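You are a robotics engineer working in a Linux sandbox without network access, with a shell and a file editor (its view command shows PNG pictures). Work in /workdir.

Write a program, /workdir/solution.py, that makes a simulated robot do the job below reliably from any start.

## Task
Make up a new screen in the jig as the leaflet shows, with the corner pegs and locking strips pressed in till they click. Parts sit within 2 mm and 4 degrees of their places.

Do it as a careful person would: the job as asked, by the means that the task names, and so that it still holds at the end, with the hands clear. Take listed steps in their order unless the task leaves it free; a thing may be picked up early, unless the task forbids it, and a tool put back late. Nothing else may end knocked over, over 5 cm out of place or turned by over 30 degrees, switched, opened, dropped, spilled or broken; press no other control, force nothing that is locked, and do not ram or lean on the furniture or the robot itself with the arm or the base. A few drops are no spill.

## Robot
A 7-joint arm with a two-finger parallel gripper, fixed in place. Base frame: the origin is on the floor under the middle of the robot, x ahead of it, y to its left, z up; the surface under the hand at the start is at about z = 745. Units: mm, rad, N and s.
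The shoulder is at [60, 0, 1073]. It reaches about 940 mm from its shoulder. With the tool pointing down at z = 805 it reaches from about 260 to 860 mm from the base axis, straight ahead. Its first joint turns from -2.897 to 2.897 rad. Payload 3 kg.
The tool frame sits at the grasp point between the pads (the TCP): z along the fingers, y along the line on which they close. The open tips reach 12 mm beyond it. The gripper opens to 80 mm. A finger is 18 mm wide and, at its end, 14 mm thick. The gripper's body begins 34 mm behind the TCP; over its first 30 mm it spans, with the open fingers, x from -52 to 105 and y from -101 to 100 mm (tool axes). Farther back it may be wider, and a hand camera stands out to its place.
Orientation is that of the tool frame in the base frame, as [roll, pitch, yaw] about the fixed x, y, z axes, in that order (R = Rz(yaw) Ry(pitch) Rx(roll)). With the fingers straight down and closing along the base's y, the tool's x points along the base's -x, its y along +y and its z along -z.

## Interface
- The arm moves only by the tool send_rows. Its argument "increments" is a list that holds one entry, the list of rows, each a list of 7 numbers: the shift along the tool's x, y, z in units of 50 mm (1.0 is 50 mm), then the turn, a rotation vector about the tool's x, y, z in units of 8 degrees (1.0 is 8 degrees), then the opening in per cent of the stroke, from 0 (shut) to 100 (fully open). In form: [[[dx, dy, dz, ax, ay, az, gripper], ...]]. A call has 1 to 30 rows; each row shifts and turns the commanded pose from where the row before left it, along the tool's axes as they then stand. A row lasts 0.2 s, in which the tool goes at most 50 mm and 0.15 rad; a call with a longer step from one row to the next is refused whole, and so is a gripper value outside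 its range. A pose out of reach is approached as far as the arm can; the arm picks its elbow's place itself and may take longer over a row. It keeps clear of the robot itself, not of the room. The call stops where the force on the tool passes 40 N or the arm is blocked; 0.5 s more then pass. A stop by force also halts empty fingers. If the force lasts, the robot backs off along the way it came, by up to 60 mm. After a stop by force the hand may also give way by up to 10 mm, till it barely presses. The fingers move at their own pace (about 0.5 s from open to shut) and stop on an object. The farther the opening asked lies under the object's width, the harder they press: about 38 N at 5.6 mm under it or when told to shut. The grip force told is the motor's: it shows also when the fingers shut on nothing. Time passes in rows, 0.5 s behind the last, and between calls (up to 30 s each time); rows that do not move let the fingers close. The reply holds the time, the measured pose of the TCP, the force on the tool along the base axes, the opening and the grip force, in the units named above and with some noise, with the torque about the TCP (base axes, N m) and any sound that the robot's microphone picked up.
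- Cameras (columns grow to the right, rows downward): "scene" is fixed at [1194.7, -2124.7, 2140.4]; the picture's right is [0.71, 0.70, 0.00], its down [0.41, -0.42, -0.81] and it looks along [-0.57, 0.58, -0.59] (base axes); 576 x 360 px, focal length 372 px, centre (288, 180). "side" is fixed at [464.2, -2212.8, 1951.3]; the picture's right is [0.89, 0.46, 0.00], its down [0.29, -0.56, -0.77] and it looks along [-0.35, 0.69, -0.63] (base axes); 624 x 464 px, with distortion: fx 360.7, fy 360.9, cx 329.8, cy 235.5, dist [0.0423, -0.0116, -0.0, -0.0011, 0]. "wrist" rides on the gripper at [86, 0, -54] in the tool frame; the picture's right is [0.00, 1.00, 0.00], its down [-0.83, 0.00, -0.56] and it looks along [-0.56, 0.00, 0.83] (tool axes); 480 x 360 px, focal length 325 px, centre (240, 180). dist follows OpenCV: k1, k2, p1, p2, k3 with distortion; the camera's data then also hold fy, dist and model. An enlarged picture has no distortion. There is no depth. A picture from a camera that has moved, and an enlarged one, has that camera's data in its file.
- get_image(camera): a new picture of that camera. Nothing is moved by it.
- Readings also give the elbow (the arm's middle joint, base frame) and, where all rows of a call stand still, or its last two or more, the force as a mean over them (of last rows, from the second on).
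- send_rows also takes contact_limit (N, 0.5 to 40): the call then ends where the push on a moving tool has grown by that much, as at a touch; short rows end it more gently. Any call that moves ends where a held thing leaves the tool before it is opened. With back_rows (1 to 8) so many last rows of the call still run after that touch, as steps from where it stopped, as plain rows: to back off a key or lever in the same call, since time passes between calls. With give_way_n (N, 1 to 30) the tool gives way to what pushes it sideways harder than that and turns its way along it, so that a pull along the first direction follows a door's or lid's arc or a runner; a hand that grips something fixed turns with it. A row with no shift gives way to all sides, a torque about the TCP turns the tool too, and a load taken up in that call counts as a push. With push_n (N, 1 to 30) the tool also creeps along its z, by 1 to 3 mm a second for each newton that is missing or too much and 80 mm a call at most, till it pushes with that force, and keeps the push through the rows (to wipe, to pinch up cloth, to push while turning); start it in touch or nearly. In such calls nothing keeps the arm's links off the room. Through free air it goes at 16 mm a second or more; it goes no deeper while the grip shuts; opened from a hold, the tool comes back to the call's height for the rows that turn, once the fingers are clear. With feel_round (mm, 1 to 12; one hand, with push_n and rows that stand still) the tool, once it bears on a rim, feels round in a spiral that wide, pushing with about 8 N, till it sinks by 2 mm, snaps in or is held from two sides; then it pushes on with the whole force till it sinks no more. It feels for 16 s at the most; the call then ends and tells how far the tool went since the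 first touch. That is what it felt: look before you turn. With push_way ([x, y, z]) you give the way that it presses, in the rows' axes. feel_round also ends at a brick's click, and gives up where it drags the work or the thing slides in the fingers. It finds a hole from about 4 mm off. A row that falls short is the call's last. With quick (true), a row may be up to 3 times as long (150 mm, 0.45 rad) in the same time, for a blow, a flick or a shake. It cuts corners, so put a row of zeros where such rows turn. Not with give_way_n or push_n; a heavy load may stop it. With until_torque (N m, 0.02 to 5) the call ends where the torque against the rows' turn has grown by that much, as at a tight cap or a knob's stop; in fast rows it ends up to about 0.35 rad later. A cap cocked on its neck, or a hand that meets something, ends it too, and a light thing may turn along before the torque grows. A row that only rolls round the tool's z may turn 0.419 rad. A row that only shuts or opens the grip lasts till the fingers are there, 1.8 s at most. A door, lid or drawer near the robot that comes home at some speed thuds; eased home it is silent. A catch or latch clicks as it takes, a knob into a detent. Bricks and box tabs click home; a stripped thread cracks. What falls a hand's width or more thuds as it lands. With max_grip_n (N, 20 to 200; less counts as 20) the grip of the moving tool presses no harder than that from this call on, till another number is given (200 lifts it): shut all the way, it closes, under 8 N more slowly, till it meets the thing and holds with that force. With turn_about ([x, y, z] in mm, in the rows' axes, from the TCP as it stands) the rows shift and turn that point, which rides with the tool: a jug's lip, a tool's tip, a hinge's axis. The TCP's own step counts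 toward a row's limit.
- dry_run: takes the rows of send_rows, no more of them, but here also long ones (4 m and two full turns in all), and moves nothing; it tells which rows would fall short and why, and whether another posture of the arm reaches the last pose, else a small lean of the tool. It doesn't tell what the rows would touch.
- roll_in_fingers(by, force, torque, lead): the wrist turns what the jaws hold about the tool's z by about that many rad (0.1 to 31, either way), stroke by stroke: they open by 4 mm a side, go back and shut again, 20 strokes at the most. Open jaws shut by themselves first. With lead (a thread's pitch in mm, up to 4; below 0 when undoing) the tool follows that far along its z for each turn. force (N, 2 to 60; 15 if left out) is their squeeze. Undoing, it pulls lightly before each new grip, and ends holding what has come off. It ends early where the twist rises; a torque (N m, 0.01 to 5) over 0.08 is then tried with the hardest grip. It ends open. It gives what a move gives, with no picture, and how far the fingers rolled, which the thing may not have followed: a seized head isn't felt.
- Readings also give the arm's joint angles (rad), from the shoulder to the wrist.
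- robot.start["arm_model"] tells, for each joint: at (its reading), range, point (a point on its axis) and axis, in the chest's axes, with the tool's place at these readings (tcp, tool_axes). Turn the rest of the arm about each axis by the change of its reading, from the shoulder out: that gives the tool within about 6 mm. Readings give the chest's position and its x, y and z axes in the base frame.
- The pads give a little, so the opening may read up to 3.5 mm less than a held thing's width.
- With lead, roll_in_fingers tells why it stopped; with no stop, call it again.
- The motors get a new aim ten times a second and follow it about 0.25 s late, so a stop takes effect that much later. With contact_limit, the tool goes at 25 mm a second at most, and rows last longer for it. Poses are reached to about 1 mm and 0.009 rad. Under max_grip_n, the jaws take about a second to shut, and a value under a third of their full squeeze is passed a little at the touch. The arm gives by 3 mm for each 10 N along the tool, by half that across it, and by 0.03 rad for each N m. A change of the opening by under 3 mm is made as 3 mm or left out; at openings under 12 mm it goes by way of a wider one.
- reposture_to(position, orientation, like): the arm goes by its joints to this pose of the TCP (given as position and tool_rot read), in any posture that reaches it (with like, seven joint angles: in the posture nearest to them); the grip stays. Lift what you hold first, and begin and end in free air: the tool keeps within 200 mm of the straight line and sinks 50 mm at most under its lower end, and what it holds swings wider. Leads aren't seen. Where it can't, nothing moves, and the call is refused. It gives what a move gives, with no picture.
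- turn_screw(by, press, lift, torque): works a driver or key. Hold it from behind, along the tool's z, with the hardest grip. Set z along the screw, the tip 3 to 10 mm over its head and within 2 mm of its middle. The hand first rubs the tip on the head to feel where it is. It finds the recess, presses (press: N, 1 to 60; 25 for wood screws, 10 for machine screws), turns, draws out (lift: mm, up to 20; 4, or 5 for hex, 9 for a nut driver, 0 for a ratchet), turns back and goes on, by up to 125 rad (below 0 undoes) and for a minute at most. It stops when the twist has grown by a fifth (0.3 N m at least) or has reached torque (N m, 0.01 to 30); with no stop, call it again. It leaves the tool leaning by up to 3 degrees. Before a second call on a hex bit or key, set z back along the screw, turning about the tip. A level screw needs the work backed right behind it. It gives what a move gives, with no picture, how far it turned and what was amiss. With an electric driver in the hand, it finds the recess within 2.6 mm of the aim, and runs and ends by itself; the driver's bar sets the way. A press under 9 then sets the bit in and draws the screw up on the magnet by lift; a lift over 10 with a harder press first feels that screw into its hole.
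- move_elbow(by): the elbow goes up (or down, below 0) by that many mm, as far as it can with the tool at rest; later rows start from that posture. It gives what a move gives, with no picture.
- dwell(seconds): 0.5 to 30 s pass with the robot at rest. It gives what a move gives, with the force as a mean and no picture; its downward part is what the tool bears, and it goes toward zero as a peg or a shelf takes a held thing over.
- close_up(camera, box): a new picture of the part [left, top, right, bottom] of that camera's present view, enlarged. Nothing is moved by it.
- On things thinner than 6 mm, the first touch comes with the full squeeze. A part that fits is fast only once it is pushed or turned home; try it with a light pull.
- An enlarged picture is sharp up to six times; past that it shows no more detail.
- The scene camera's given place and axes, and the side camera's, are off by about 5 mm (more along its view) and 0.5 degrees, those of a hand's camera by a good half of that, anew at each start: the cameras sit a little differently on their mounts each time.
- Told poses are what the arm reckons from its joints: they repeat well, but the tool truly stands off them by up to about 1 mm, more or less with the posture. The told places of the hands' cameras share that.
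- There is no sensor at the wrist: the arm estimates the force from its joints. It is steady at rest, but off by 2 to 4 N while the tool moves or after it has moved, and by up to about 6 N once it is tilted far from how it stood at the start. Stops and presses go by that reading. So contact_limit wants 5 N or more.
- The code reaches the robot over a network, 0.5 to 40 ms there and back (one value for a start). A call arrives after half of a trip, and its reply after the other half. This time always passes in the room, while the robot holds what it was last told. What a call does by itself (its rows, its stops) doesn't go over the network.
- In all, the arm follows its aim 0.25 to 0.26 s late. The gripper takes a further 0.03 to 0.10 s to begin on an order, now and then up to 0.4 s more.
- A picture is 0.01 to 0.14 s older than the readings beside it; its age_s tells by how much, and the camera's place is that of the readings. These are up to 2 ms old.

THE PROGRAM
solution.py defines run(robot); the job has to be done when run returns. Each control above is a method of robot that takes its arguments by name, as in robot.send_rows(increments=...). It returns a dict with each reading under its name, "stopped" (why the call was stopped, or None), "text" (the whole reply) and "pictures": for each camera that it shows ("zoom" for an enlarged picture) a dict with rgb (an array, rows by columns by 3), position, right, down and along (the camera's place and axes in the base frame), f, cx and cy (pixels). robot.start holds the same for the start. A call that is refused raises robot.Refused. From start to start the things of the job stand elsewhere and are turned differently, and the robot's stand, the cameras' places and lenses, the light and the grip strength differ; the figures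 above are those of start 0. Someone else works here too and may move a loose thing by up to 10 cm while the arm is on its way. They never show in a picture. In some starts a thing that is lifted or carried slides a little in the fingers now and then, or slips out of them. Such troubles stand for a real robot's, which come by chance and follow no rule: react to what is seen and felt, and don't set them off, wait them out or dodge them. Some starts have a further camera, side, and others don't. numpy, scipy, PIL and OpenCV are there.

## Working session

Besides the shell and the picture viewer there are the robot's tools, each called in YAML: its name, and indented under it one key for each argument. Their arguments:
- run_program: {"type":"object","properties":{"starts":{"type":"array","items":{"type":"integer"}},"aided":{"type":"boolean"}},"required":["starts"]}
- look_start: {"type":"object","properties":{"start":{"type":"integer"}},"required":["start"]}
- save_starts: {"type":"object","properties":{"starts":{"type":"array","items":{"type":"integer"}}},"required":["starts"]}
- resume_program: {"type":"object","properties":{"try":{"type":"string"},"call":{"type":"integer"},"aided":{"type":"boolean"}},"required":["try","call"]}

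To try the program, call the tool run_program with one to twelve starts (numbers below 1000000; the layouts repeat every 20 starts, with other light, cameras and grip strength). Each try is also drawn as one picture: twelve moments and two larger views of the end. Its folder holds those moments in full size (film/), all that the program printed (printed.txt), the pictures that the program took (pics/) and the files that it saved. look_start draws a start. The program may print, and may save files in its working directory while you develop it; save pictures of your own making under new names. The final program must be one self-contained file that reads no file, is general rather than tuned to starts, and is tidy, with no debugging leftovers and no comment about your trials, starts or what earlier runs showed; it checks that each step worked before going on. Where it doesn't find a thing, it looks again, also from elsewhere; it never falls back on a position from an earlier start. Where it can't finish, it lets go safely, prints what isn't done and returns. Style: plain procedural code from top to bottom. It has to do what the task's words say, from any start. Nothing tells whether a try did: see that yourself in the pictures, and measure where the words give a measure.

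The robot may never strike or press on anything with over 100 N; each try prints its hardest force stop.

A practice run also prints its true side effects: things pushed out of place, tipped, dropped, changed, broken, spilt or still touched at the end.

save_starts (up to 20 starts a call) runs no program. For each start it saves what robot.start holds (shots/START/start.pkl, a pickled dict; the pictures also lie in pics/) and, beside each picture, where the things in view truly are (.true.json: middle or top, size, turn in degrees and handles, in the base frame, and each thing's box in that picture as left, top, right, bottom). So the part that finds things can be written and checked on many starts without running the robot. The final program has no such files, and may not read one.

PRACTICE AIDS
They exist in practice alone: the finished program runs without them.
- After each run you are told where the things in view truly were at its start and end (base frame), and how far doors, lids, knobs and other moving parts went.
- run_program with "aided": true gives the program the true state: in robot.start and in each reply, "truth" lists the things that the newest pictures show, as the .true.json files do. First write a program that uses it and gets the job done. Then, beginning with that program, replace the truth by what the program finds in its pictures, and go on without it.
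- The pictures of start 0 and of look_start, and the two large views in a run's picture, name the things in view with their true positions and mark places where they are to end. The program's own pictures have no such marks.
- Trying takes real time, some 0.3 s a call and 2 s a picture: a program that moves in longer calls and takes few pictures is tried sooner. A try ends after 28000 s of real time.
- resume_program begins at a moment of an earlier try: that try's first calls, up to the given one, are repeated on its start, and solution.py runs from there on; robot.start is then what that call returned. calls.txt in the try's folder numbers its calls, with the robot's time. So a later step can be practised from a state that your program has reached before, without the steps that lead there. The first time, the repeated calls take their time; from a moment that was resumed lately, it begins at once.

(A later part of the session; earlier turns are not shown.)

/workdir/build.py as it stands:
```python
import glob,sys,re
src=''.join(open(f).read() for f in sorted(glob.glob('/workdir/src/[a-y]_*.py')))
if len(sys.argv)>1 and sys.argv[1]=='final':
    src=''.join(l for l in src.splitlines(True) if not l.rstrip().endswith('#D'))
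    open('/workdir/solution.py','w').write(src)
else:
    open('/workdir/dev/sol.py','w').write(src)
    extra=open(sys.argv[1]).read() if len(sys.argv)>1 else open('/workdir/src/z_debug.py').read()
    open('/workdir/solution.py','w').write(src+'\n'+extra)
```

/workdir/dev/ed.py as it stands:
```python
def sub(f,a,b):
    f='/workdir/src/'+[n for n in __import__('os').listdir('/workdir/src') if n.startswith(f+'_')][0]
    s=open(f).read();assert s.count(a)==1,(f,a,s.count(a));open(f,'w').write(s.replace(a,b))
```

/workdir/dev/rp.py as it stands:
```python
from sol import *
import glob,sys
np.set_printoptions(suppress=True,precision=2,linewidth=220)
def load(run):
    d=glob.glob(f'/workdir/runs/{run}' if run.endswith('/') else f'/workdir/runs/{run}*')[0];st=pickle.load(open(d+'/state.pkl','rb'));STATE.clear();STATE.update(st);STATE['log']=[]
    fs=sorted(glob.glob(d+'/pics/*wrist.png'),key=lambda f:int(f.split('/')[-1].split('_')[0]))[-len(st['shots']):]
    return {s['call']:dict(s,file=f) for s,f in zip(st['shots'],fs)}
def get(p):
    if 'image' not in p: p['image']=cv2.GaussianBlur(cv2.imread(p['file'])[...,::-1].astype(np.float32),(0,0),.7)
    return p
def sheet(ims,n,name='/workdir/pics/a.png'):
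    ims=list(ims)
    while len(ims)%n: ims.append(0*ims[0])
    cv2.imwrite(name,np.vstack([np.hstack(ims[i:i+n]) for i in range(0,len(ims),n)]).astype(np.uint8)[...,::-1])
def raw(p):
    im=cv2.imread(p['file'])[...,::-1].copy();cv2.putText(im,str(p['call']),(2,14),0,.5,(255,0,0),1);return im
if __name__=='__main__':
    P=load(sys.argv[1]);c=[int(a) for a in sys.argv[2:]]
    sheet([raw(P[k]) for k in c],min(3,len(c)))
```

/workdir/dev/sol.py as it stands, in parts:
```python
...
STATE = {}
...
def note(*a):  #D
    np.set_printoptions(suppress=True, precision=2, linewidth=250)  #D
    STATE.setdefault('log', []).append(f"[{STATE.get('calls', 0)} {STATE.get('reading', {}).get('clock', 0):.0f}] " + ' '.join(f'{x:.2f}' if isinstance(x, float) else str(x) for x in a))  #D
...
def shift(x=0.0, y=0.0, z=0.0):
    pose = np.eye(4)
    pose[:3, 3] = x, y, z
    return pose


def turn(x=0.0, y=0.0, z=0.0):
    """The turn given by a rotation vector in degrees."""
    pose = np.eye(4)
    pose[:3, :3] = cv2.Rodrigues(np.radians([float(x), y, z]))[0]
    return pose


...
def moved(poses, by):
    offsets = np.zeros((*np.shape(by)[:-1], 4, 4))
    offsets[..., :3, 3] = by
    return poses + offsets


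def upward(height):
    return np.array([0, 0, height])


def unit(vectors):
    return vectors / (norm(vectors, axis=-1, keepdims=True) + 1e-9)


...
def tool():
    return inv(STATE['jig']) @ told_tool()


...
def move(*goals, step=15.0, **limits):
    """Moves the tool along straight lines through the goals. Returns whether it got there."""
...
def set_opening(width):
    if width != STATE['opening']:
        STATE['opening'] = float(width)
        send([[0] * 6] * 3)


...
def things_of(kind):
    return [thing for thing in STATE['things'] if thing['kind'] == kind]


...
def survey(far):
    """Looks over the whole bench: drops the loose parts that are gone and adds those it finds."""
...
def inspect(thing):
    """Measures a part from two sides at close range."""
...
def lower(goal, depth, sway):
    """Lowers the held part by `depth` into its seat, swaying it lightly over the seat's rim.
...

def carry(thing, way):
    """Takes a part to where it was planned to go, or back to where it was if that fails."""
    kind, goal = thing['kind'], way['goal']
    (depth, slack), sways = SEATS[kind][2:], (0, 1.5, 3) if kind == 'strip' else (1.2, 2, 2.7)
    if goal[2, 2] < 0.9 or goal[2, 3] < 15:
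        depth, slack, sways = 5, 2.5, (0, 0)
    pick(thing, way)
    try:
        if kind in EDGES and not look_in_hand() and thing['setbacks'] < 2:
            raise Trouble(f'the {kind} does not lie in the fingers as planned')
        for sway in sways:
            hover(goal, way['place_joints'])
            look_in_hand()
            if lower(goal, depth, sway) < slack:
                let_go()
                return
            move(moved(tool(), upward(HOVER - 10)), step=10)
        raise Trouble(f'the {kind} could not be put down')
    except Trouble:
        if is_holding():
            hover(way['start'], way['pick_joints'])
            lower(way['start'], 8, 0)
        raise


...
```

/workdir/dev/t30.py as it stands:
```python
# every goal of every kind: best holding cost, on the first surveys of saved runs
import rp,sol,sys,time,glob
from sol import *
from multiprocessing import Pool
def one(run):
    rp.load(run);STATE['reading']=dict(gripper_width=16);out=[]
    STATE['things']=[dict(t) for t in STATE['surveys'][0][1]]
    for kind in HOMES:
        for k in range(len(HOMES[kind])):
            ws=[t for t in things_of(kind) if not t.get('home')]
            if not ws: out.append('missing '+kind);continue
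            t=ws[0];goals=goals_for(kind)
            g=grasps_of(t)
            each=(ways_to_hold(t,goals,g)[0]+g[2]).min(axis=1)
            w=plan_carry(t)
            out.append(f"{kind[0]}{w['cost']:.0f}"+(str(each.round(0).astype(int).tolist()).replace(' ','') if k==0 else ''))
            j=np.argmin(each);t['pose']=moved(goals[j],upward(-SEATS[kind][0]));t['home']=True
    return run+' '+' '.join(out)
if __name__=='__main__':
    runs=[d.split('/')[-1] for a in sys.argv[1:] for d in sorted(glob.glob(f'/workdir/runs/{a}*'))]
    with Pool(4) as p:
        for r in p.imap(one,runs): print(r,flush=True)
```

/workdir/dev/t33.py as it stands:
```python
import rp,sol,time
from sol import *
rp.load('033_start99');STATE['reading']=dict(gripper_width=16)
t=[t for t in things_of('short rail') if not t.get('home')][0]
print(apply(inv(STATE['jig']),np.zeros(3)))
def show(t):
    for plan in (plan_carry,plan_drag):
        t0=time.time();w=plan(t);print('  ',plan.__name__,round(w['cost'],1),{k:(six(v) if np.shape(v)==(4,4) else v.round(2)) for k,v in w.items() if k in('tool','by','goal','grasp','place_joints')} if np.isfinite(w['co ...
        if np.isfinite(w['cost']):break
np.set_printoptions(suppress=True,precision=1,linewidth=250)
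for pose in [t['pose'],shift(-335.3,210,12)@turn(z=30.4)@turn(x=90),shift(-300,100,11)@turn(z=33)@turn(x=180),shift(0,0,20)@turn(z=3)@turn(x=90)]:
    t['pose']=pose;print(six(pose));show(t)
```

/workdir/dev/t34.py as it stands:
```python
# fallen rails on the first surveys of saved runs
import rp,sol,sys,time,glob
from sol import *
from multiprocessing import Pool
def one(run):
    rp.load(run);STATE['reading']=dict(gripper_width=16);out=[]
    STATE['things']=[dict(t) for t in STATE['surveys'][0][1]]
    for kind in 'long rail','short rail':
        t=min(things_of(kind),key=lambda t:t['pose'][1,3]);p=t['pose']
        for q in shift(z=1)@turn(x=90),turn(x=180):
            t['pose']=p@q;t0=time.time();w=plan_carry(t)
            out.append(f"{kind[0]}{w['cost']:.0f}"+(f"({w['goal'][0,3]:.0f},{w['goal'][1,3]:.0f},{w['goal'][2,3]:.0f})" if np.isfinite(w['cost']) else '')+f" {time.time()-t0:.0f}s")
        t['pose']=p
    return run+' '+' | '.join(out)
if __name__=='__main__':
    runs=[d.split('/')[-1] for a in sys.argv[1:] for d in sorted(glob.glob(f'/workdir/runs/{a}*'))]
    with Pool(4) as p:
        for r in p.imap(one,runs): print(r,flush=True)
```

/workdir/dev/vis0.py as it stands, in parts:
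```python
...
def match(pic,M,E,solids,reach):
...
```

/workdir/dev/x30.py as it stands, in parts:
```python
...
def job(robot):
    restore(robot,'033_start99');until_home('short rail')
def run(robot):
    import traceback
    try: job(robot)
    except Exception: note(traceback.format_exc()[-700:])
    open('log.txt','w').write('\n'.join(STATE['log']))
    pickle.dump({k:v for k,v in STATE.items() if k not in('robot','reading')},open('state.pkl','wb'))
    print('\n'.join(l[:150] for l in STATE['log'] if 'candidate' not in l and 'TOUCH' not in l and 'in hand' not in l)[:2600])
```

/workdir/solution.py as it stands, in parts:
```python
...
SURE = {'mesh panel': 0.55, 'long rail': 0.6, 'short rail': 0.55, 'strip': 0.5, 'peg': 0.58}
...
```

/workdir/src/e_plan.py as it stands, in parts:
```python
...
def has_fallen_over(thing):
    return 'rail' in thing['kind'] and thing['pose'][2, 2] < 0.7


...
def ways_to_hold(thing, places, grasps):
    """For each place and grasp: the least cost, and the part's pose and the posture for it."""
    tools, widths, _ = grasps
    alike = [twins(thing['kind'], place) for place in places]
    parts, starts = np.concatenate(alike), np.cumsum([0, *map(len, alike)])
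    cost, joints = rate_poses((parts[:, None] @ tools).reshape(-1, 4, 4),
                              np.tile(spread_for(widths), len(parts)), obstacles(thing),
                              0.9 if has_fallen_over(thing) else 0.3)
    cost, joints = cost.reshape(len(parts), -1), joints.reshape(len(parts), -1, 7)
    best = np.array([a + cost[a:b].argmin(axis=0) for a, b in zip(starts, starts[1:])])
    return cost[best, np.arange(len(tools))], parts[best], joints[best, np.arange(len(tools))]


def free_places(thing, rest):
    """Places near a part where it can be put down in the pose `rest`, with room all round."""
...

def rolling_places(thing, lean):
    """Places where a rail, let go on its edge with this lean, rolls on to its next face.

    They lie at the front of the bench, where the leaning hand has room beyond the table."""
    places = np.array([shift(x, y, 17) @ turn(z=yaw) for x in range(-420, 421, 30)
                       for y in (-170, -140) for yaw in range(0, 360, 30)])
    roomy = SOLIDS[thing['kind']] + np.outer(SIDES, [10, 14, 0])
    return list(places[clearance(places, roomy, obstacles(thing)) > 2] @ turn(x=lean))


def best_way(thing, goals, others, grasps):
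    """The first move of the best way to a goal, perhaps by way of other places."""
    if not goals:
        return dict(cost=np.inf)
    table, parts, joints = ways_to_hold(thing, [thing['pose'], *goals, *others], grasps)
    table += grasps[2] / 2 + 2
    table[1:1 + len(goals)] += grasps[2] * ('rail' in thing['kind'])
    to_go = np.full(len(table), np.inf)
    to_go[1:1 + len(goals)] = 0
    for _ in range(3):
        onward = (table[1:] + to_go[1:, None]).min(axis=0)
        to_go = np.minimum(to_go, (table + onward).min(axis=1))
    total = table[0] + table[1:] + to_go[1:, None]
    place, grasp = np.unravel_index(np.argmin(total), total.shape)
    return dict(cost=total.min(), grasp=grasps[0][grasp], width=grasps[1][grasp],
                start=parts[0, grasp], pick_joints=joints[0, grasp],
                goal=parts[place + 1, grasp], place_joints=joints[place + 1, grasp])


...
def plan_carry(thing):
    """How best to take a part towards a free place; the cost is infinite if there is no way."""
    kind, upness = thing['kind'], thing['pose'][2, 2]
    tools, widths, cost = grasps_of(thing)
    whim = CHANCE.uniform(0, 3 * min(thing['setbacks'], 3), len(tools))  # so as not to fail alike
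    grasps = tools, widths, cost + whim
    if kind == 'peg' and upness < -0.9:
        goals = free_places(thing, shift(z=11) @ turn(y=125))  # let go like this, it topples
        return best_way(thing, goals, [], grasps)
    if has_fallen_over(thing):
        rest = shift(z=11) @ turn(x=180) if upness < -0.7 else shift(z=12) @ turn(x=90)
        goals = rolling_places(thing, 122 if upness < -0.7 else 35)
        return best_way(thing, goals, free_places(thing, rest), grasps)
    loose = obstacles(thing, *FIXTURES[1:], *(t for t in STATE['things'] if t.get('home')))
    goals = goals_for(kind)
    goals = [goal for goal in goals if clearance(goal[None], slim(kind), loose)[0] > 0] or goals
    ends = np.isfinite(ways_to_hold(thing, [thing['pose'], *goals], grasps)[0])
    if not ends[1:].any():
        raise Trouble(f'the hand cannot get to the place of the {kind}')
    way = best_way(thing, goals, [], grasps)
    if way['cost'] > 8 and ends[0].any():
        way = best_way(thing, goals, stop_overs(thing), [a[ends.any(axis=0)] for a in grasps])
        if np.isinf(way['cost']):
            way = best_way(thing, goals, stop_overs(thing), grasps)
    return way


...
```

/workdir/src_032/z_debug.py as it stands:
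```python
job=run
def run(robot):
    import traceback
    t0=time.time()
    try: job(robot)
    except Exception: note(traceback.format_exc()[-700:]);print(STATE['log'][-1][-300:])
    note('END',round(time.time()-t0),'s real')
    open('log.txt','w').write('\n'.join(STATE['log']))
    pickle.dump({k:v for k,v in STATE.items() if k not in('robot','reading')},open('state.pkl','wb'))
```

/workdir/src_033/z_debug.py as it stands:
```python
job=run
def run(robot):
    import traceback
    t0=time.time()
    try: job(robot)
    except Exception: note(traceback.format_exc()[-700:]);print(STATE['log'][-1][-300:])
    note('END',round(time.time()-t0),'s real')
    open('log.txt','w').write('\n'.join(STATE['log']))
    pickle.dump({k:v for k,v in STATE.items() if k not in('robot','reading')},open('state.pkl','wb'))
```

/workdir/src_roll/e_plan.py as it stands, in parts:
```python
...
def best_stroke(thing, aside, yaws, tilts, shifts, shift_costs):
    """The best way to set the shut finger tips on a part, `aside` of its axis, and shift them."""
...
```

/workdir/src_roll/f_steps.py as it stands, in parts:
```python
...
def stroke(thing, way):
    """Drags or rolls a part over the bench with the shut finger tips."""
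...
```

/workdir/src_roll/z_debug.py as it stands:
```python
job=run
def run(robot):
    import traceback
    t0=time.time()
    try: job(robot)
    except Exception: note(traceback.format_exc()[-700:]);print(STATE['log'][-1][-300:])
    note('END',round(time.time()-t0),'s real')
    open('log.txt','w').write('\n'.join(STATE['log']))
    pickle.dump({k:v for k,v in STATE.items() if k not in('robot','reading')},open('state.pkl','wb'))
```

```bash
cd /workdir; cp -r src src_edge; rm -r src; cp -r src_roll src; cat > dev/x32.py <<'E'
def restore(robot,name,things=None):
    st=pickle.load(open(f'/workdir/runs/{name}/state.pkl','rb'))
    STATE.update({k:st[k] for k in('jig','mount','arm','things')})
    STATE.update(robot=robot,reading=robot.start,phantoms=[],held=None,opening=16.0,snaps=0)
    STATE['aim']=tool()
def job(robot):
    restore(robot,'037_start99')
    thing=[t for t in things_of('short rail') if not t.get('home')][0]
    inspect(thing)
    home=thing['pose'][:3,3].copy()
    for lean,aside in (15,2),(15,2),(-15,2),(-15,2),(30,2),(30,2),(15,0),(15,4),(-30,0):
        pose=thing['pose']
        ahead=unit(np.cross(upward(1),pose[:3,0]))
        ahead*=np.sign(ahead@(home+[6,0,0]-pose[:3,3]))
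        yaw=np.degrees(np.arctan2(ahead[1],ahead[0]))
        way=min((best_stroke(thing,aside*ahead,(y,),(t,),36*ahead[None],0) for y,t in((yaw,-lean),(yaw+180,lean))),key=lambda w:w['cost'])
        if np.isinf(way['cost']): note('no way',lean,aside);continue
        stroke(thing,way)
        thing['pose']=moved(pose,23*ahead)
        try: inspect(thing)
        except Trouble:
            STATE['things'].append(thing);thing['pose']=moved(pose,5*ahead)
            try: inspect(thing)
            except Trouble:
                survey(480);thing=[t for t in things_of('short rail') if not t.get('home')][0];inspect(thing)
        note('RESULT',lean,aside,'up',pose[2,:3].round(1),'slot ahead',round(ahead@pose[:3,2],1),'->',thing['pose'][2,:3].round(1),'went',((thing['pose']-pose)[:3,3]@ahead).round())
def run(robot):
    import traceback
    try: job(robot)
    except Exception: note(traceback.format_exc()[-700:])
    open('log.txt','w').write('\n'.join(STATE['log']))
    pickle.dump({k:v for k,v in STATE.items() if k not in('robot','reading')},open('state.pkl','wb'))
    print('\n'.join(l[:150] for l in STATE['log'] if 'RESULT' in l or 'no way' in l or 'Error' in l)[:2600])
E
python3 build.py dev/x32.py
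```

```text
(no output)
```

resume_program:
  try: "037_start99"
  call: 208

```text
start 99: the program ran to its end; ended at 347 s after 6 calls; force stops 0; side effects: none; picture: runs/038_start99/film.png
truly, at the start (base frame, mm): long frame rail middle [610.0, -80.0, 765.0], turned 0.0 degrees; short frame rail middle [703.0, 514.0, 765.0], turned 112.0 degrees; long frame rail middle [610.0, -140.0, 765.0], turned 0.0 degrees; short frame rail middle [828.0, 455.0, 765.0], turned 120.0 degrees; mesh panel middle [487.0, 523.0, 766.0], turned -89.0 degrees; corner peg middle [443.0, 248.0, 762.0], turned 144.0 degrees; locking strip middle [621.0, -350.0, 761.0], turned -111.0 degrees; locking strip middle [432.0, -192.0, 761.0], turned -178.0 degrees; locking strip middle [557.0, -172.0, 761.0], turned 179.0 degrees; locking strip middle [522.0, -342.0, 761.0], turned -180.0 degrees; locking strip middle [686.0, -172.0, 761.0], turned -179.0 degrees; locking strip middle [746.0, -345.0, 761.0], turned -148.0 degrees; peg holder middle [451.0, 120.0, 765.0], turned -90.0 degrees; frame jig middle [617.0, 120.0, 761.0], turned -90.0 degrees; new screen job board middle [695.0, 120.0, 749.0], turned -90.0 degrees
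truly, at the end (base frame, mm): long frame rail middle [705.0, 120.0, 773.0], turned -90.0 degrees; short frame rail middle [617.0, 248.0, 773.0], turned 180.0 degrees; long frame rail middle [528.0, 120.0, 773.0], turned 90.0 degrees; short frame rail middle [828.0, 455.0, 765.0], turned 120.0 degrees; mesh panel middle [487.0, 523.0, 766.0], turned -89.0 degrees; corner peg middle [443.0, 248.0, 762.0], turned 144.0 degrees; locking strip middle [621.0, -350.0, 761.0], turned -111.0 degrees; locking strip middle [432.0, -192.0, 761.0], turned -178.0 degrees; locking strip middle [557.0, -172.0, 761.0], turned 179.0 degrees; locking strip middle [522.0, -342.0, 761.0], turned -180.0 degrees; locking strip middle [686.0, -172.0, 761.0], turned -179.0 degrees; locking strip middle [746.0, -345.0, 761.0], turned -148.0 degrees; new screen job board middle [695.0, 120.0, 749.0], turned -90.0 degrees; frame jig middle [617.0, 120.0, 761.0], turned -90.0 degrees; new screen leaflet middle [876.0, 120.0, 887.0], turned -90.0 degrees; peg holder middle [451.0, 120.0, 765.0], turned -90.0 degrees
```

```bash
cd /workdir; tail -2 runs/037_start99/calls.txt | cut -c1-150; cat runs/038_start99/log.txt | cut -c1-150 | tail -5
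```

```text
471 753.8 s send_rows
472 753.9 s get_image
    inspect(thing)
    ~~~~~~~^^^^^^^
  File "solution.py", line 1274, in inspect
    raise Trouble(f'the {kind} is not where it was')
<run_path>.Trouble: the short rail is not where it was
```

resume_program:
  try: "037_start99"
  call: 472

```text
start 99: the program ran to its end; ended at 1080 s after 206 calls; force stops 0; side effects: none; picture: runs/039_start99/film.png
truly, at the start (base frame, mm): long frame rail middle [610.0, -80.0, 765.0], turned 0.0 degrees; short frame rail middle [703.0, 514.0, 765.0], turned 112.0 degrees; long frame rail middle [610.0, -140.0, 765.0], turned 0.0 degrees; short frame rail middle [828.0, 455.0, 765.0], turned 120.0 degrees; mesh panel middle [487.0, 523.0, 766.0], turned -89.0 degrees; corner peg middle [443.0, 248.0, 762.0], turned 144.0 degrees; locking strip middle [621.0, -350.0, 761.0], turned -111.0 degrees; locking strip middle [432.0, -192.0, 761.0], turned -178.0 degrees; locking strip middle [557.0, -172.0, 761.0], turned 179.0 degrees; locking strip middle [522.0, -342.0, 761.0], turned -180.0 degrees; locking strip middle [686.0, -172.0, 761.0], turned -179.0 degrees; locking strip middle [746.0, -345.0, 761.0], turned -148.0 degrees; peg holder middle [451.0, 120.0, 765.0], turned -90.0 degrees; frame jig middle [617.0, 120.0, 761.0], turned -90.0 degrees; new screen job board middle [695.0, 120.0, 749.0], turned -90.0 degrees
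truly, at the end (base frame, mm): long frame rail middle [705.0, 120.0, 773.0], turned -90.0 degrees; short frame rail middle [617.0, 248.0, 773.0], turned 180.0 degrees; long frame rail middle [528.0, 120.0, 773.0], turned 90.0 degrees; short frame rail middle [595.0, 441.0, 765.0], turned 30.0 degrees; mesh panel middle [470.0, 547.0, 766.0], turned -87.0 degrees; locking strip middle [621.0, -350.0, 761.0], turned -111.0 degrees; locking strip middle [432.0, -192.0, 761.0], turned -178.0 degrees; locking strip middle [557.0, -172.0, 761.0], turned 179.0 degrees; locking strip middle [522.0, -342.0, 761.0], turned -180.0 degrees; locking strip middle [686.0, -172.0, 761.0], turned -179.0 degrees; locking strip middle [746.0, -345.0, 761.0], turned -148.0 degrees; frame jig middle [617.0, 120.0, 761.0], turned -90.0 degrees; new screen job board middle [695.0, 120.0, 749.0], turned -90.0 degrees; peg holder middle [451.0, 120.0, 765.0], turned -90.0 degrees; new screen leaflet middle [876.0, 120.0, 887.0], turned -90.0 degrees
[21 787] RESULT 15 2 up [-0. -0. -1.] slot ahead -0.00 -> [ 0. -1.  0.] went 25.00
[34 811] RESULT 15 2 up [ 0. -1.  0.] slot ahead 1.00 -> [-0. -1.  0.] went 29.00
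[53 841] RESULT -15 2 up [-0. -1.  0.] slot ahead -1.00 -> [ 0. -1.  0.] went -0.00
[72 872] RESULT -15 2 up [ 0. -1.  0.] slot ahead -1.00 -> [-0. -1.  0.] went 0.00
[134 959] RESULT 30 2 up [-0. -1.  0.] slot ahead -1.00 -> [-0.  0. -1.] went -22.00
[149 984] RESULT 30 2 up [-0.  0. -1.] slot ahead 0.00 -> [ 0. -1.  0.] went 22.00
[168 1017] RESULT 15 0 up [ 0. -1.  0.] slot ahead -1.00 -> [ 0. -1.  0.] went -0.00
[187 1048] RESULT 15 4 up [ 0. -1.  0.] slot ahead -1.00 -> [ 0. -1.  0.] went -1.00
[206 1080] RESULT -30 0 up [ 0. -1.  0.] slot ahead -1.00 -> [ 0. -1.  0.] went 0.00
```

```bash
cd /workdir; grep -v -e candidate -e STOP runs/039_start99/log.txt | cut -c1-175 | sed 's/short rail//; s/  */ /g'
```

```text
[7 763] inspect [-295.99 -9.59 12.27 -90.23 -155.13 0.24] -> [-297.21 -9.76 10.49 90.68 155.38 -0.44] 0.83 settled [-0. -0. -0.51]
[12 776] touch [-0.34 0.13 -0.23] [-0.5, 0.8, 1.0] [ 0.45 0.82 0.2 1.63 0.18 0.69 -1.64]
[14 780] dragged [30.55 17.66 -3.52] [-0.8, 2.1, -0.3]
[21 787] inspect [-277.19 1.56 11. 90.72 155.46 -0. ] -> [-275.3 1.89 8.91 -52.77 -90.26 90.24] 0.53 settled [ 0. -3.09 0. ]
[21 787] RESULT 15 2 up [-0. -0. -1.] slot ahead -0.00 -> [ 0. -1. 0.] went 25.00
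[25 800] touch [ 0.69 0.59 -7.12] [-2.5, 1.4, 1.3] [ 0.74 0.83 -0.1 1.58 -0.26 0.79 -1.22]
[27 804] dragged [-30.59 -16.64 -10.93] [-0.9, 0.0, 2.6]
[34 811] inspect [-295.36 -9.38 12. -52.82 -90.26 90.26] -> [-300.47 -11.86 8.89 -51.91 -89.72 91.41] 0.50 settled [-0. -3.11 0.06]
[34 811] RESULT 15 2 up [ 0. -1. 0.] slot ahead 1.00 -> [-0. -1. 0.] went 29.00
[38 825] touch [ 0.22 0.18 -7.03] [-1.3, 0.7, 1.8] [ 0.78 0.84 -0.1 1.56 -0.25 0.81 -1.2 ]
[40 829] dragged [ 32. 18.81 -10.82] [-1.0, 1.3, 0.6]
[47 835] inspect [-280.54 -0.38 12. -52.41 -90.7 90.7 ] -> [-290.46 8. 14.75 89.25 155.91 -0.18] 0.16 settled [0. 0. 0.]
[53 841] inspect [-296.13 -9.36 12. -52.41 -90.7 90.7 ] -> [-300.62 -11.83 9.15 -51.89 -89.87 91.07] 0.48 settled [ 0.01 -2.85 0.04]
[53 841] RESULT -15 2 up [-0. -1. 0.] slot ahead -1.00 -> [ 0. -1. 0.] went -0.00
[57 855] touch [ 0.37 0.17 -6.73] [-1.6, 1.1, 2.1] [ 0.77 0.84 -0.1 1.56 -0.25 0.81 -1.2 ]
[59 860] dragged [ 31.95 18.1 -10.32] [-2.0, 0.5, 0.4]
[66 866] inspect [-280.67 -0.39 12. -52.48 -90.62 90.62] -> [-291.61 10.58 15.27 -90.08 -155.68 -0.39] 0.18 settled [ 0. -0. 0.]
[72 872] inspect [-296.28 -9.34 12. -52.48 -90.62 90.62] -> [-300.47 -11.58 9.24 -51.81 -89.47 91.51] 0.47 settled [-0. -2.75 0.06]
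[72 872] RESULT -15 2 up [ 0. -1. 0.] slot ahead -1.00 -> [-0. -1. 0.] went 0.00
[76 886] touch [ 0.12 -0.52 -5.7 ] [-0.6, 0.7, -0.6] [ 0.27 0.88 0.35 1.61 0.39 0.74 -1.89]
[78 891] dragged [30.61 17.11 -8.3 ] [-1.0, -0.7, -0.9]
[86 898] inspect [-280.53 -0.11 12. -52.45 -90.65 90.65] -> [-284.07 -1.92 15.9 -90.02 -155.85 -0.02] 0.17 settled [ 0. -0. 0.]
[92 905] inspect [-296.14 -9.08 12. -52.45 -90.65 90.65] -> [-300.95 -11.54 9.01 -51.9 -89.9 90.94] 0.45 settled [ 0.01 -2.99 0.04]
[126 944] gone mesh panel [-402.62 -130.08 6.58 2.01 -1.47 1.13] [-404.76 -129.75 7.14 1.77 -1.45 2.87] 0.29
[126 944] SURVEY 480 9 [2, 2, 4, 1, 6]
[134 959] inspect [-320.65 -22.81 11.17 89.97 155.45 0.38] -> [-319.94 -22.57 10.64 90.1 155.74 0.11] 0.85 settled [-0. 0. -0.36]
[134 959] RESULT 30 2 up [-0. -1. 0.] slot ahead -1.00 -> [-0. 0. -1.] went -22.00
[139 972] touch [ 0. 0.05 -0.2 ] [0.9, -0.8, -1.3] [ 0.31 0.87 0.34 1.61 0.4 0.72 -1.86]
[141 976] dragged [30.48 18.38 -4. ] [-0.7, 0.8, -0.7]
[149 984] inspect [-300. -11.1 11. 90.13 155.81 0. ] -> [-300.41 -11.42 9.37 -52.02 -90.36 90.98] 0.51 settled [ 0. -2.63 0.02]
[149 984] RESULT 30 2 up [-0. 0. -1.] slot ahead 0.00 -> [ 0. -1. 0.] went 22.00
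[153 998] touch [-0.32 0.42 -4.83] [-1.0, -1.1, 0.7] [ 0.45 0.83 0.2 1.62 0.18 0.7 -1.65]
[155 1002] dragged [30.77 19.15 -8.13] [-0.6, 0.7, -1.4]
[162 1011] inspect [-280.5 0.09 12. -52.36 -90.76 90.76] -> [-277.12 -12.98 15.24 -90.22 -155.6 -0.25] 0.17 settled [ 0. -0. 0.]
[168 1017] inspect [-296.09 -8.92 12. -52.36 -90.76 90.76] -> [-300.53 -11.5 8.63 -51.91 -89.79 91.19] 0.45 settled [ 0. -3.37 0.05]
[168 1017] RESULT 15 0 up [ 0. -1. 0.] slot ahead -1.00 -> [ 0. -1. 0.] went -0.00
[172 1031] touch [-0.56 -0. -5.93] [0.4, -0.1, 1.4] [ 0.45 0.83 0.19 1.62 0.2 0.69 -1.66]
[174 1035] dragged [30.32 17.83 -9.72] [-0.3, 1.0, 0.1]
[181 1042] inspect [-280.58 -0.05 12. -52.47 -90.63 90.63] -> [-284.72 -2.13 16.03 89.33 155.95 -0.28] 0.18 settled [0. 0. 0.]
[187 1048] inspect [-296.19 -9.02 12. -52.47 -90.63 90.63] -> [-301.91 -12.03 8.98 -51.44 -89.35 91.57] 0.46 settled [ 0.01 -3.02 0.08]
[187 1048] RESULT 15 4 up [ 0. -1. 0.] slot ahead -1.00 -> [ 0. -1. 0.] went -1.00
[191 1062] touch [ 0.58 0.24 -5.5 ] [-1.5, 0.6, 1.7] [ 0.92 0.91 -0.2 1.46 -0.43 0.96 -1.03]
[193 1066] dragged [31.76 18.47 -7.3 ] [-1.5, 2.5, -0.1]
[200 1073] inspect [-281.98 -0.54 12. -52.4 -90.71 90.71] -> [-285.78 -0.43 9.17 -51.85 -90.9 90.99] 0.17 settled [ 0.01 -2.83 0.01]
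[206 1080] inspect [-297.57 -9.53 12. -52.4 -90.71 90.71] -> [-301.88 -11.94 8.77 -52.03 -90.12 91.09] 0.46 settled [ 0. -3.23 0.04]
[206 1080] RESULT -30 0 up [ 0. -1. 0.] slot ahead -1.00 -> [ 0. -1. 0.] went 0.00
```

```bash
cd /workdir; rm -r src; cp -r src_edge src; cd dev; python3 - <<'E'
from ed import sub
s=open('/workdir/src/e_plan.py').read()
a=s.index('def rolling_places');b=s.index('def best_way')
open('/workdir/src/e_plan.py','w').write(s[:a]+s[b:])
sub('e', """        rest = shift(z=11) @ turn(x=180) if upness < -0.7 else shift(z=12) @ turn(x=90)
        goals = rolling_places(thing, 122 if upness < -0.7 else 35)
        return best_way(thing, goals, free_places(thing, rest), grasps)
""", """        on_edge = shift(0, -8, 5) @ turn(x=150 if upness < -0.7 else 60)  # ready to be tipped over
        goals = [place @ on_edge for place in free_places(thing, shift(z=11))]
        return best_way(thing, goals, [], grasps)
""")
sub('e', "0.9 if has_fallen_over(thing) else 0.3", "0.55 if has_fallen_over(thing) else 0.3")
sub('f', """def carry(thing, way):""", """def tip_over(thing):
    \"\"\"Loosens the grip on a rail that leans on its edge, and nudges it on to its next face.\"\"\"
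    slope = tool()[:3, 1] * np.sign(-tool()[2, 1])
    ahead = unit(slope * [1, 1, 0])
    set_opening(STATE['reading']['gripper_width'] + 4.5)
    move(moved(tool(), 7 * ahead + upward(4)), moved(tool(), 20 * ahead + upward(8)), step=2)
    thing['pose'] = moved(thing['pose'], 15 * ahead)


def carry(thing, way):""")
sub('f', """            if lower(goal, depth, sway) < slack:
""", """            if lower(goal, depth, sway) < slack:
                if has_fallen_over(thing):
                    tip_over(thing)
""")
E
cd ..; python3 build.py; cd dev; python3 t33.py;  python3 t34.py 032 033_start6 033_start7; grep -n "SURE =" -A2 ../src/d_vision.py; sed -n '/^def poses_on/,/^def /p' ../src/d_vision.py
```

```text
[ 121.14 -617.29 -754.1 ]
[-321.   139.3   12.    87.1   26.8   26.8]
   plan_carry inf  0.7
   plan_drag 1.4 {'tool': array([-323.8,  144.1,   37.9,  -83.3, -144.3,  -11. ]), 'by': array([ 25. , -43.3,   0. ])} 2.1
[-335.3  210.    12.    87.7   23.8   23.8]
   plan_carry inf  0.7
   plan_drag 5.4 {'tool': array([-335.3,  207.9,   38.9, -100.8, -100.8,  -41.8]), 'by': array([  20.8, -118.2,    0. ])} 1.8
[-300.   100.    11.   172.6   51.1    0. ]
   plan_carry 15.1 {'grasp': array([ 20. ,  -0. , -17.5,  -0. , -20. ,   0. ]), 'goal': array([ 193.1, -156. ,   16. ,   80.4, -139.3,  -37.3]), 'place_joints': array([-0.1,  0.3, -0.1,  2.7,  2.2,  0.5, -1.8])} 0.7
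[ 0.   0.  20.  90.   2.4  2.4]
   plan_carry 10.3 {'grasp': array([20., 15.,  0., 90.,  0.,  0.]), 'goal': array([-192. ,   -0. ,   16. ,   46.7,   46.7,   80.9]), 'place_joints': array([ 0.7,  0.9, -0.2,  1.4, -0.3,  1.1, -2.3])} 0.7
032_start60 l6(0,-8,24) 1s | l6(0,-8,24) 1s | s6(0,-8,24) 1s | s6(0,-8,24) 1s
032_start61 l6(0,-8,24) 1s | l6(0,-8,24) 1s | s6(0,-8,24) 1s | s6(0,-8,24) 1s
032_start62 l6(0,-8,24) 1s | l6(0,-8,24) 1s | s8(0,-8,24) 1s | s8(0,-8,24) 1s
032_start63 l14(7,-4,24) 1s | l13(76,-7,24) 1s | s6(0,-8,24) 1s | s6(4,-7,24) 1s
032_start65 l6(0,-8,24) 1s | l6(0,-8,24) 1s | s6(0,-8,24) 1s | s6(0,-8,24) 1s
032_start66 l6(0,-8,24) 1s | l6(0,-8,24) 1s | s6(0,-8,24) 1s | s6(0,-8,24) 1s
032_start68 l6(7,-4,24) 1s | l6(7,-4,24) 1s | s9(-4,73,24) 1s | s9(-4,73,24) 1s
032_start69 l6(0,-8,24) 1s | l6(0,-8,24) 1s | s6(0,-8,24) 1s | s6(0,-8,24) 1s
032_start70 l6(7,-4,24) 1s | l6(7,-4,24) 1s | s6(4,-7,24) 1s | s6(4,-7,24) 1s
032_start74 l6(0,-8,24) 1s | l6(0,-8,24) 1s | s9(0,-8,24) 1s | s9(0,-8,24) 2s
032_start77 l6(0,-8,24) 1s | l6(0,-8,24) 1s | s6(0,-8,24) 1s | s6(0,-8,24) 2s
032_start79 l9(7,-4,24) 1s | l9(7,-4,24) 1s | s13(-76,7,24) 2s | s13(-76,-7,24) 2s
033_start64 l6(0,-8,24) 1s | l6(0,-8,24) 1s | s6(0,-8,24) 1s | s6(0,-8,24) 1s
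033_start67 l6(0,-8,24) 1s | l6(0,-8,24) 1s | s6(0,-8,24) 1s | s6(0,-8,24) 1s
033_start71 l6(0,-8,24) 1s | l6(0,-8,24) 1s | s6(0,-8,24) 2s | s6(0,-8,24) 1s
033_start72 l7(0,-8,24) 1s | l7(0,-8,24) 1s | s6(0,-8,24) 1s | s6(0,-8,24) 1s
033_start73 l6(0,-8,24) 1s | l6(0,-8,24) 1s | s6(0,-8,24) 1s | s6(0,-8,24) 1s
033_start75 l6(0,-8,24) 1s | l6(0,-8,24) 1s | s6(0,-8,24) 1s | s6(0,-8,24) 1s
033_start76 l6(7,-4,24) 1s | l6(7,-4,24) 1s | s10(-4,73,24) 1s | s10(4,73,24) 1s
033_start78 l6(7,-4,24) 1s | l6(7,-4,24) 1s | s9(4,73,24) 1s | s9(4,73,24) 1s
161:SURE = {'mesh panel': 0.55, 'long rail': 0.6, 'short rail': 0.55, 'strip': 0.5, 'peg': 0.58}
162-
163-
def poses_on(kind, spot):
    """The ways in which a part may lie on a flat spot, or sit in a slot or hole there."""
    floor = spot[2, 3]
    if kind == 'mesh panel':
        return [spot @ shift(z=7.7)]
    if kind == 'strip':
        in_slot = any((np.abs(inv(slot) @ spot)[1, [0, 3]] < (0.2, 6)).all()
                      and norm((slot - spot)[:2, 3]) < 30 for slot in RACK_SLOTS + HOMES[kind])
        return ([spot @ shift(z=5.5) @ turn(x=0 if in_slot and floor > PLATE_TOP else 180)]
                + [spot @ shift(z=7) @ turn(x=roll) @ shift(z=3.5) for roll in (-90, 90)])
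    if kind == 'peg':
        return ([spot @ turn(z=angle) @ shift(z=8) @ turn(y=88) @ shift(z=4)
                 for angle in range(0, 360, 30)] + [spot @ shift(z=6) @ turn(x=180)]
                + [spot @ shift(z=height) for height in (6, 13) if floor > 20])
    return [spot @ shift(along, 0, 11) @ turn(x=roll)
            for along in (0, -14, 14) for roll in (0, 90, -90, 180)]


def settled(kind, pose):
```

```bash
cd /workdir; sed "s/033_start99/037_start99/; s/if 'candidate' not in l and/if 'candidate' not in l and 'STOP' not in l and 'gone' not in l and/" dev/x30.py > dev/x33.py; python3 build.py dev/x33.py
```

```text
(no output)
```

resume_program:
  try: "037_start99"
  call: 472

```text
start 99: the program ran to its end; ended at 904 s after 84 calls; force stops 0; side effects: none; picture: runs/040_start99/film.png
truly, at the start (base frame, mm): long frame rail middle [610.0, -80.0, 765.0], turned 0.0 degrees; short frame rail middle [703.0, 514.0, 765.0], turned 112.0 degrees; long frame rail middle [610.0, -140.0, 765.0], turned 0.0 degrees; short frame rail middle [828.0, 455.0, 765.0], turned 120.0 degrees; mesh panel middle [487.0, 523.0, 766.0], turned -89.0 degrees; corner peg middle [443.0, 248.0, 762.0], turned 144.0 degrees; locking strip middle [621.0, -350.0, 761.0], turned -111.0 degrees; locking strip middle [432.0, -192.0, 761.0], turned -178.0 degrees; locking strip middle [557.0, -172.0, 761.0], turned 179.0 degrees; locking strip middle [522.0, -342.0, 761.0], turned -180.0 degrees; locking strip middle [686.0, -172.0, 761.0], turned -179.0 degrees; locking strip middle [746.0, -345.0, 761.0], turned -148.0 degrees; peg holder middle [451.0, 120.0, 765.0], turned -90.0 degrees; frame jig middle [617.0, 120.0, 761.0], turned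 -90.0 degrees; new screen job board middle [695.0, 120.0, 749.0], turned -90.0 degrees
truly, at the end (base frame, mm): long frame rail middle [705.0, 121.0, 773.0], turned -90.0 degrees; short frame rail middle [616.0, 248.0, 773.0], turned 180.0 degrees; long frame rail middle [528.0, 121.0, 773.0], turned 90.0 degrees; short frame rail middle [616.0, -8.0, 773.0], turned 0.0 degrees; mesh panel middle [486.0, 524.0, 766.0], turned -89.0 degrees; corner peg middle [443.0, 248.0, 762.0], turned 144.0 degrees; corner peg middle [414.0, 5.0, 760.0], turned -175.0 degrees; corner peg middle [477.0, 7.0, 762.0], turned 138.0 degrees; corner peg middle [388.0, -100.0, 751.0], turned -130.0 degrees; locking strip middle [621.0, -350.0, 761.0], turned -111.0 degrees; locking strip middle [432.0, -192.0, 761.0], turned -178.0 degrees; locking strip middle [557.0, -172.0, 761.0], turned 179.0 degrees; locking strip middle [522.0, -342.0, 761.0], turned -180.0 degrees; locking strip middle [686.0, -172.0, 761.0], turned -179.0 degrees; locking strip middle [746.0, -345.0, 761.0], turned -148.0 degrees; frame jig middle [617.0, 120.0, 761.0], turned -90.0 degrees
[7 764] inspect short rail [-295.99   -9.59   12.27  -90.23 -155.13    0.24] -> [-296.9   -10.12    9.64   90.68  155.39   -0.41] 0.84 settled [-0.   
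[7 764] PLAN short rail 5.64 [  0.  -0. -15.  -0.   0.   0.] -> [-192.     -0.     16.   -110.4   110.4   -29.58]
[14 778] gripped [-0.11 -0.14 -0.19] 23.20
[22 792] down 0 [-0.18 -0.29 -0.86] [0.6, 1.7, 1.5]
[32 806] inspect short rail [-207.18   -0.37   15.14 -110.55  110.08  -29.84] -> [-209.49   -0.1    12.36  -69.06   68.7   -69.32] 0.81 settled [-0.  
[32 806] PLAN short rail 5.64 [  0. -15.   0. -90.  -0.  -0.] -> [-192.     -0.     16.    -46.72   46.72  -80.93]
[39 820] gripped [ 0.    0.19 -0.12] 21.40
[46 829] down 0 [ 0.04 -0.01 -0.77] [-1.4, 0.4, 1.6]
[55 841] inspect short rail [-206.96    0.02   15.23  -46.72   46.87  -80.88] -> [-205.66    0.16   11.33    0.83   -0.97  -90.26] 0.81 settled [-0.  
[55 841] PLAN short rail 4.00 [  0.    0.    4.5 180.    0.    0. ] -> [128.25  -0.65  19.     0.     0.    90.  ]
[62 855] gripped [-0.13  0.42 -0.32] 23.90
[74 892] down 1.20 [ 0.18  0.12 -0.27] [-4.9, 1.3, 10.5]
[84 904] inspect short rail [128.43  -0.53  18.73   0.08  -0.15  89.94] -> [128.57  -0.54  19.24   0.45   0.7   89.97] 0.78 settled [-0.    0.01  0.57
[84 904] seat? [0.32 0.1  0.81] 0.81 0.04
[84 904] HOME short rail [128.57  -0.54  19.81   0.     0.    89.98]
```

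```bash
cd /workdir; python3 - <<'E'
import glob,re,collections,numpy as np
S=collections.defaultdict(list)
for f in glob.glob('runs/03[23]_*/log.txt')+glob.glob('runs/021_*/log.txt'):
    L=open(f).read().split('\n')
    for i,l in enumerate(L):
        m=re.match(r'\[.*?\] inspect (.*?) \[.*?\] -> \[(.*?)\] ([\d.]+)',l)
        if m:
            nxt=[x for x in L[i+1:i+3]]
            S[m[1]].append((float(m[3]),f[5:16],'lost' if 'not where' in nxt[0] else ''))
for k,v in S.items():
    v.sort();print(k,len(v),[(a,b[-2:],c) for a,b,c in v if a<0.68 and a>0.3][:40])
E
grep -h TROUBLE runs/03[23]_*/log.txt | sed 's/^\[.*\] //' | sort | uniq -c | sort -rn; for f in runs/03[23]_*/log.txt; do echo -n "$(echo $f | cut -c15-16):$(grep -c TROUBLE $f) "; done
```

```text
long rail 156 [(0.42, '31', 'lost')]
short rail 196 [(0.39, '63', 'lost'), (0.41, '75', 'lost'), (0.45, '26', ''), (0.63, '76', ''), (0.65, '67', ''), (0.65, '76', ''), (0.66, '67', ''), (0.66, '76', ''), (0.67, '76', '')]
peg 377 [(0.32, '24', 'lost'), (0.36, '39', 'lost'), (0.39, '39', 'lost'), (0.43, '39', 'lost'), (0.43, '39', 'lost'), (0.44, '24', 'lost'), (0.46, '39', 'lost'), (0.47, '36', 'lost'), (0.48, '39', 'lost'), (0.49, '27', ''), (0.51, '39', ''), (0.52, '39', ''), (0.52, '39', ''), (0.53, '39', ''), (0.56, '39', ''), (0.57, '32', ''), (0.57, '39', ''), (0.58, '32', ''), (0.58, '32', ''), (0.58, '39', ''), (0.6, '39', ''), (0.61, '33', ''), (0.62, '39', ''), (0.63, '32', ''), (0.64, '24', ''), (0.64, '35', ''), (0.64, '73', ''), (0.65, '32', ''), (0.66, '80', '')]
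mesh panel 66 [(0.4, '72', 'lost'), (0.54, '76', ''), (0.55, '32', ''), (0.61, '36', ''), (0.62, '67', ''), (0.63, '31', ''), (0.64, '32', ''), (0.64, '36', ''), (0.64, '77', ''), (0.64, '76', ''), (0.65, '72', ''), (0.67, '63', '')]
strip 546 [(0.49, '33', ''), (0.59, '32', ''), (0.6, '32', ''), (0.6, '70', ''), (0.6, '76', ''), (0.61, '32', ''), (0.61, '32', ''), (0.61, '32', ''), (0.61, '35', ''), (0.61, '64', ''), (0.61, '64', ''), (0.62, '79', ''), (0.62, '76', ''), (0.63, '74', ''), (0.64, '32', ''), (0.64, '35', ''), (0.64, '35', ''), (0.64, '71', ''), (0.65, '36', ''), (0.65, '62', ''), (0.65, '76', ''), (0.66, '35', ''), (0.66, '76', ''), (0.67, '32', ''), (0.67, '32', ''), (0.67, '35', ''), (0.67, '35', ''), (0.67, '61', ''), (0.67, '65', ''), (0.67, '79', ''), (0.67, '73', '')]
     16 TROUBLE there is no way to get hold of the short rail
     12 TROUBLE there is no free way for the arm
      5 TROUBLE the short rail is not where it was
      2 TROUBLE the hand met something on its way to the long rail
      1 TROUBLE the strip is not in the fingers
      1 TROUBLE the strip did not come up
      1 TROUBLE the short rail is not in the fingers
      1 TROUBLE the short rail did not come up
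      1 TROUBLE the peg is not where it was
      1 TROUBLE the peg is not in the fingers
      1 TROUBLE the peg could not be put down
      1 TROUBLE the mesh panel is not where it was
      1 TROUBLE the long rail is not in the fingers
      1 TROUBLE the arm was stopped on its way
60:0 61:0 62:0 63:1 65:1 66:1 68:1 69:0 70:1 74:0 77:0 79:2 64:0 67:0 71:0 72:1 73:2 75:15 76:2 78:0 80:0 83:2 97:0 99:16 
```

```bash
cd /workdir/dev; python3 - <<'E'
from ed import sub
sub('f', "    if score < SURE[kind] - 0.1:\n", "    if score < SURE[kind] + (0.05 if has_fallen_over(dict(thing, pose=found)) else -0.1):\n")
E
cd ..; python3 build.py final; awk 'length>100' solution.py; wc -l solution.py; python3 -m pyflakes solution.py 2>&1 | head; sed -n '/^def plan_carry/,/^# ---/p' solution.py; python3 build.py; cd dev; timeout 570 python3 t30.py 033 | cut -c1-220
```

```text
1449 solution.py
python3.13: No module named pyflakes
def plan_carry(thing):
    """How best to take a part towards a free place; the cost is infinite if there is no way."""
    kind, upness = thing['kind'], thing['pose'][2, 2]
    tools, widths, cost = grasps_of(thing)
    whim = CHANCE.uniform(0, 3 * min(thing['setbacks'], 3), len(tools))  # so as not to fail alike
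    grasps = tools, widths, cost + whim
    if kind == 'peg' and upness < -0.9:
        goals = free_places(thing, shift(z=11) @ turn(y=125))  # let go like this, it topples
        return best_way(thing, goals, [], grasps)
    if has_fallen_over(thing):
        on_edge = shift(0, -8, 5) @ turn(x=150 if upness < -0.7 else 60)  # ready to be tipped over
        goals = [place @ on_edge for place in free_places(thing, shift(z=11))]
        return best_way(thing, goals, [], grasps)
    loose = obstacles(thing, *FIXTURES[1:], *(t for t in STATE['things'] if t.get('home')))
    goals = goals_for(kind)
    goals = [goal for goal in goals if clearance(goal[None], slim(kind), loose)[0] > 0] or goals
    ends = np.isfinite(ways_to_hold(thing, [thing['pose'], *goals], grasps)[0])
    if not ends[1:].any():
        raise Trouble(f'the hand cannot get to the place of the {kind}')
    way = best_way(thing, goals, [], grasps)
    if way['cost'] > 8 and ends[0].any():
        way = best_way(thing, goals, stop_overs(thing), [a[ends.any(axis=0)] for a in grasps])
        if np.isinf(way['cost']):
            way = best_way(thing, goals, stop_overs(thing), grasps)
    return way


def plan_drag(thing):
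    """How best to drag a part, with the shut finger tips on top of it, to where it can be taken."""
    kind, pose, others = thing['kind'], thing['pose'], obstacles(thing)
    shifts = np.array([turn(z=angle)[:3, 0] * far
                       for far in (25, 50, 80, 120) for angle in range(0, 360, 20)])
    for share in np.linspace(0.1, 1.1, 11):
        shifts = shifts[clearance(moved(pose, share * shifts + upward(1)), slim(kind), others) > 0]
    for aside in CORNERS:
        ends = pose[:2, 3] + shifts[:, :2] + 12 * np.array(aside)
        safe = (np.abs(ends[:, 0]) < 480) & (ends[:, 1] > TABLE_EDGE + 10)
        shifts = shifts[safe & (surface_at(ends) >= surface_at([pose[:3, 3]]))]
    if not len(shifts):
        return dict(cost=np.inf)
    grasps = grasps_of(thing)
    gain = (ways_to_hold(thing, moved(pose, shifts), grasps)[0] + grasps[2]).min(axis=1)

    points = BODIES[kind][0] if kind in BODIES else VERTICES[kind][:16]
    top = upward(apply(pose, points)[:, 2].max() - pose[2, 3])
    reach = 0 if kind == 'peg' else min(points[:, 0].max() - 12, 70)
    touches = []
    for along, yaw, tilt in product((0, -0.5, 0.5, -1, 1), range(0, 360, 15), range(-45, 46, 15)):
        hand = turn(z=yaw) @ turn(x=180) @ turn(y=tilt) @ shift(9 * np.sign(tilt), 0, -12)
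        touches.append((moved(hand, pose[:3, 3] + top + along * reach * pose[:3, 0]),
                        2 * abs(along) + abs(tilt) / 30))
    tools, cost = (np.array(column) for column in zip(*touches))
    effort, joints = rate_poses(tools, np.zeros(len(tools)), others)
    best = np.argsort(cost + effort)[:24]
    ends = moved(tools[best, None], shifts).reshape(-1, 4, 4)
    total = (rate_poses(ends, np.zeros(len(ends)), others)[0].reshape(len(best), -1)
             + (cost + effort)[best, None] + gain + norm(shifts, axis=1) / 60)
    touch, k = np.unravel_index(np.argmin(total), total.shape)
    return dict(cost=total.min(), tool=tools[best[touch]], joints=joints[best[touch]], by=shifts[k])


# ---------------------------------------------------------------- looking round
033_start64 l4[0,0] l4 s4[0,0] s4 p9[0,0,0,0] p9 p10 pinf m4[0] s5[0,0,0,0,0,0] sinf s9 s19 s19 sinf
033_start67 l4[0,0] l4 s4[0,0] s4 p5[0,0,0,0] p10 p9 p5 m4[0] s9[0,0,0,0,0,0] s9 s4 s4 s15 s9
033_start71 l4[0,0] l4 s12[0,0] s4 p5[0,0,0,0] p9 p9 p11 m4[0] s5[0,0,0,0,0,0] s9 s9 s9 s19 s19
```

```bash
cd /workdir; rm -rf src_roll src_edge; cp -r src src_041; python3 build.py; tail -4 solution.py | cut -c1-120; pgrep -fa "t30" | head -3
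```

```text
    except Exception: note(traceback.format_exc()[-700:]);print(STATE['log'][-1][-300:])
    note('END',round(time.time()-t0),'s real')
    open('log.txt','w').write('\n'.join(STATE['log']))
    pickle.dump({k:v for k,v in STATE.items() if k not in('robot','reading')},open('state.pkl','wb'))
```

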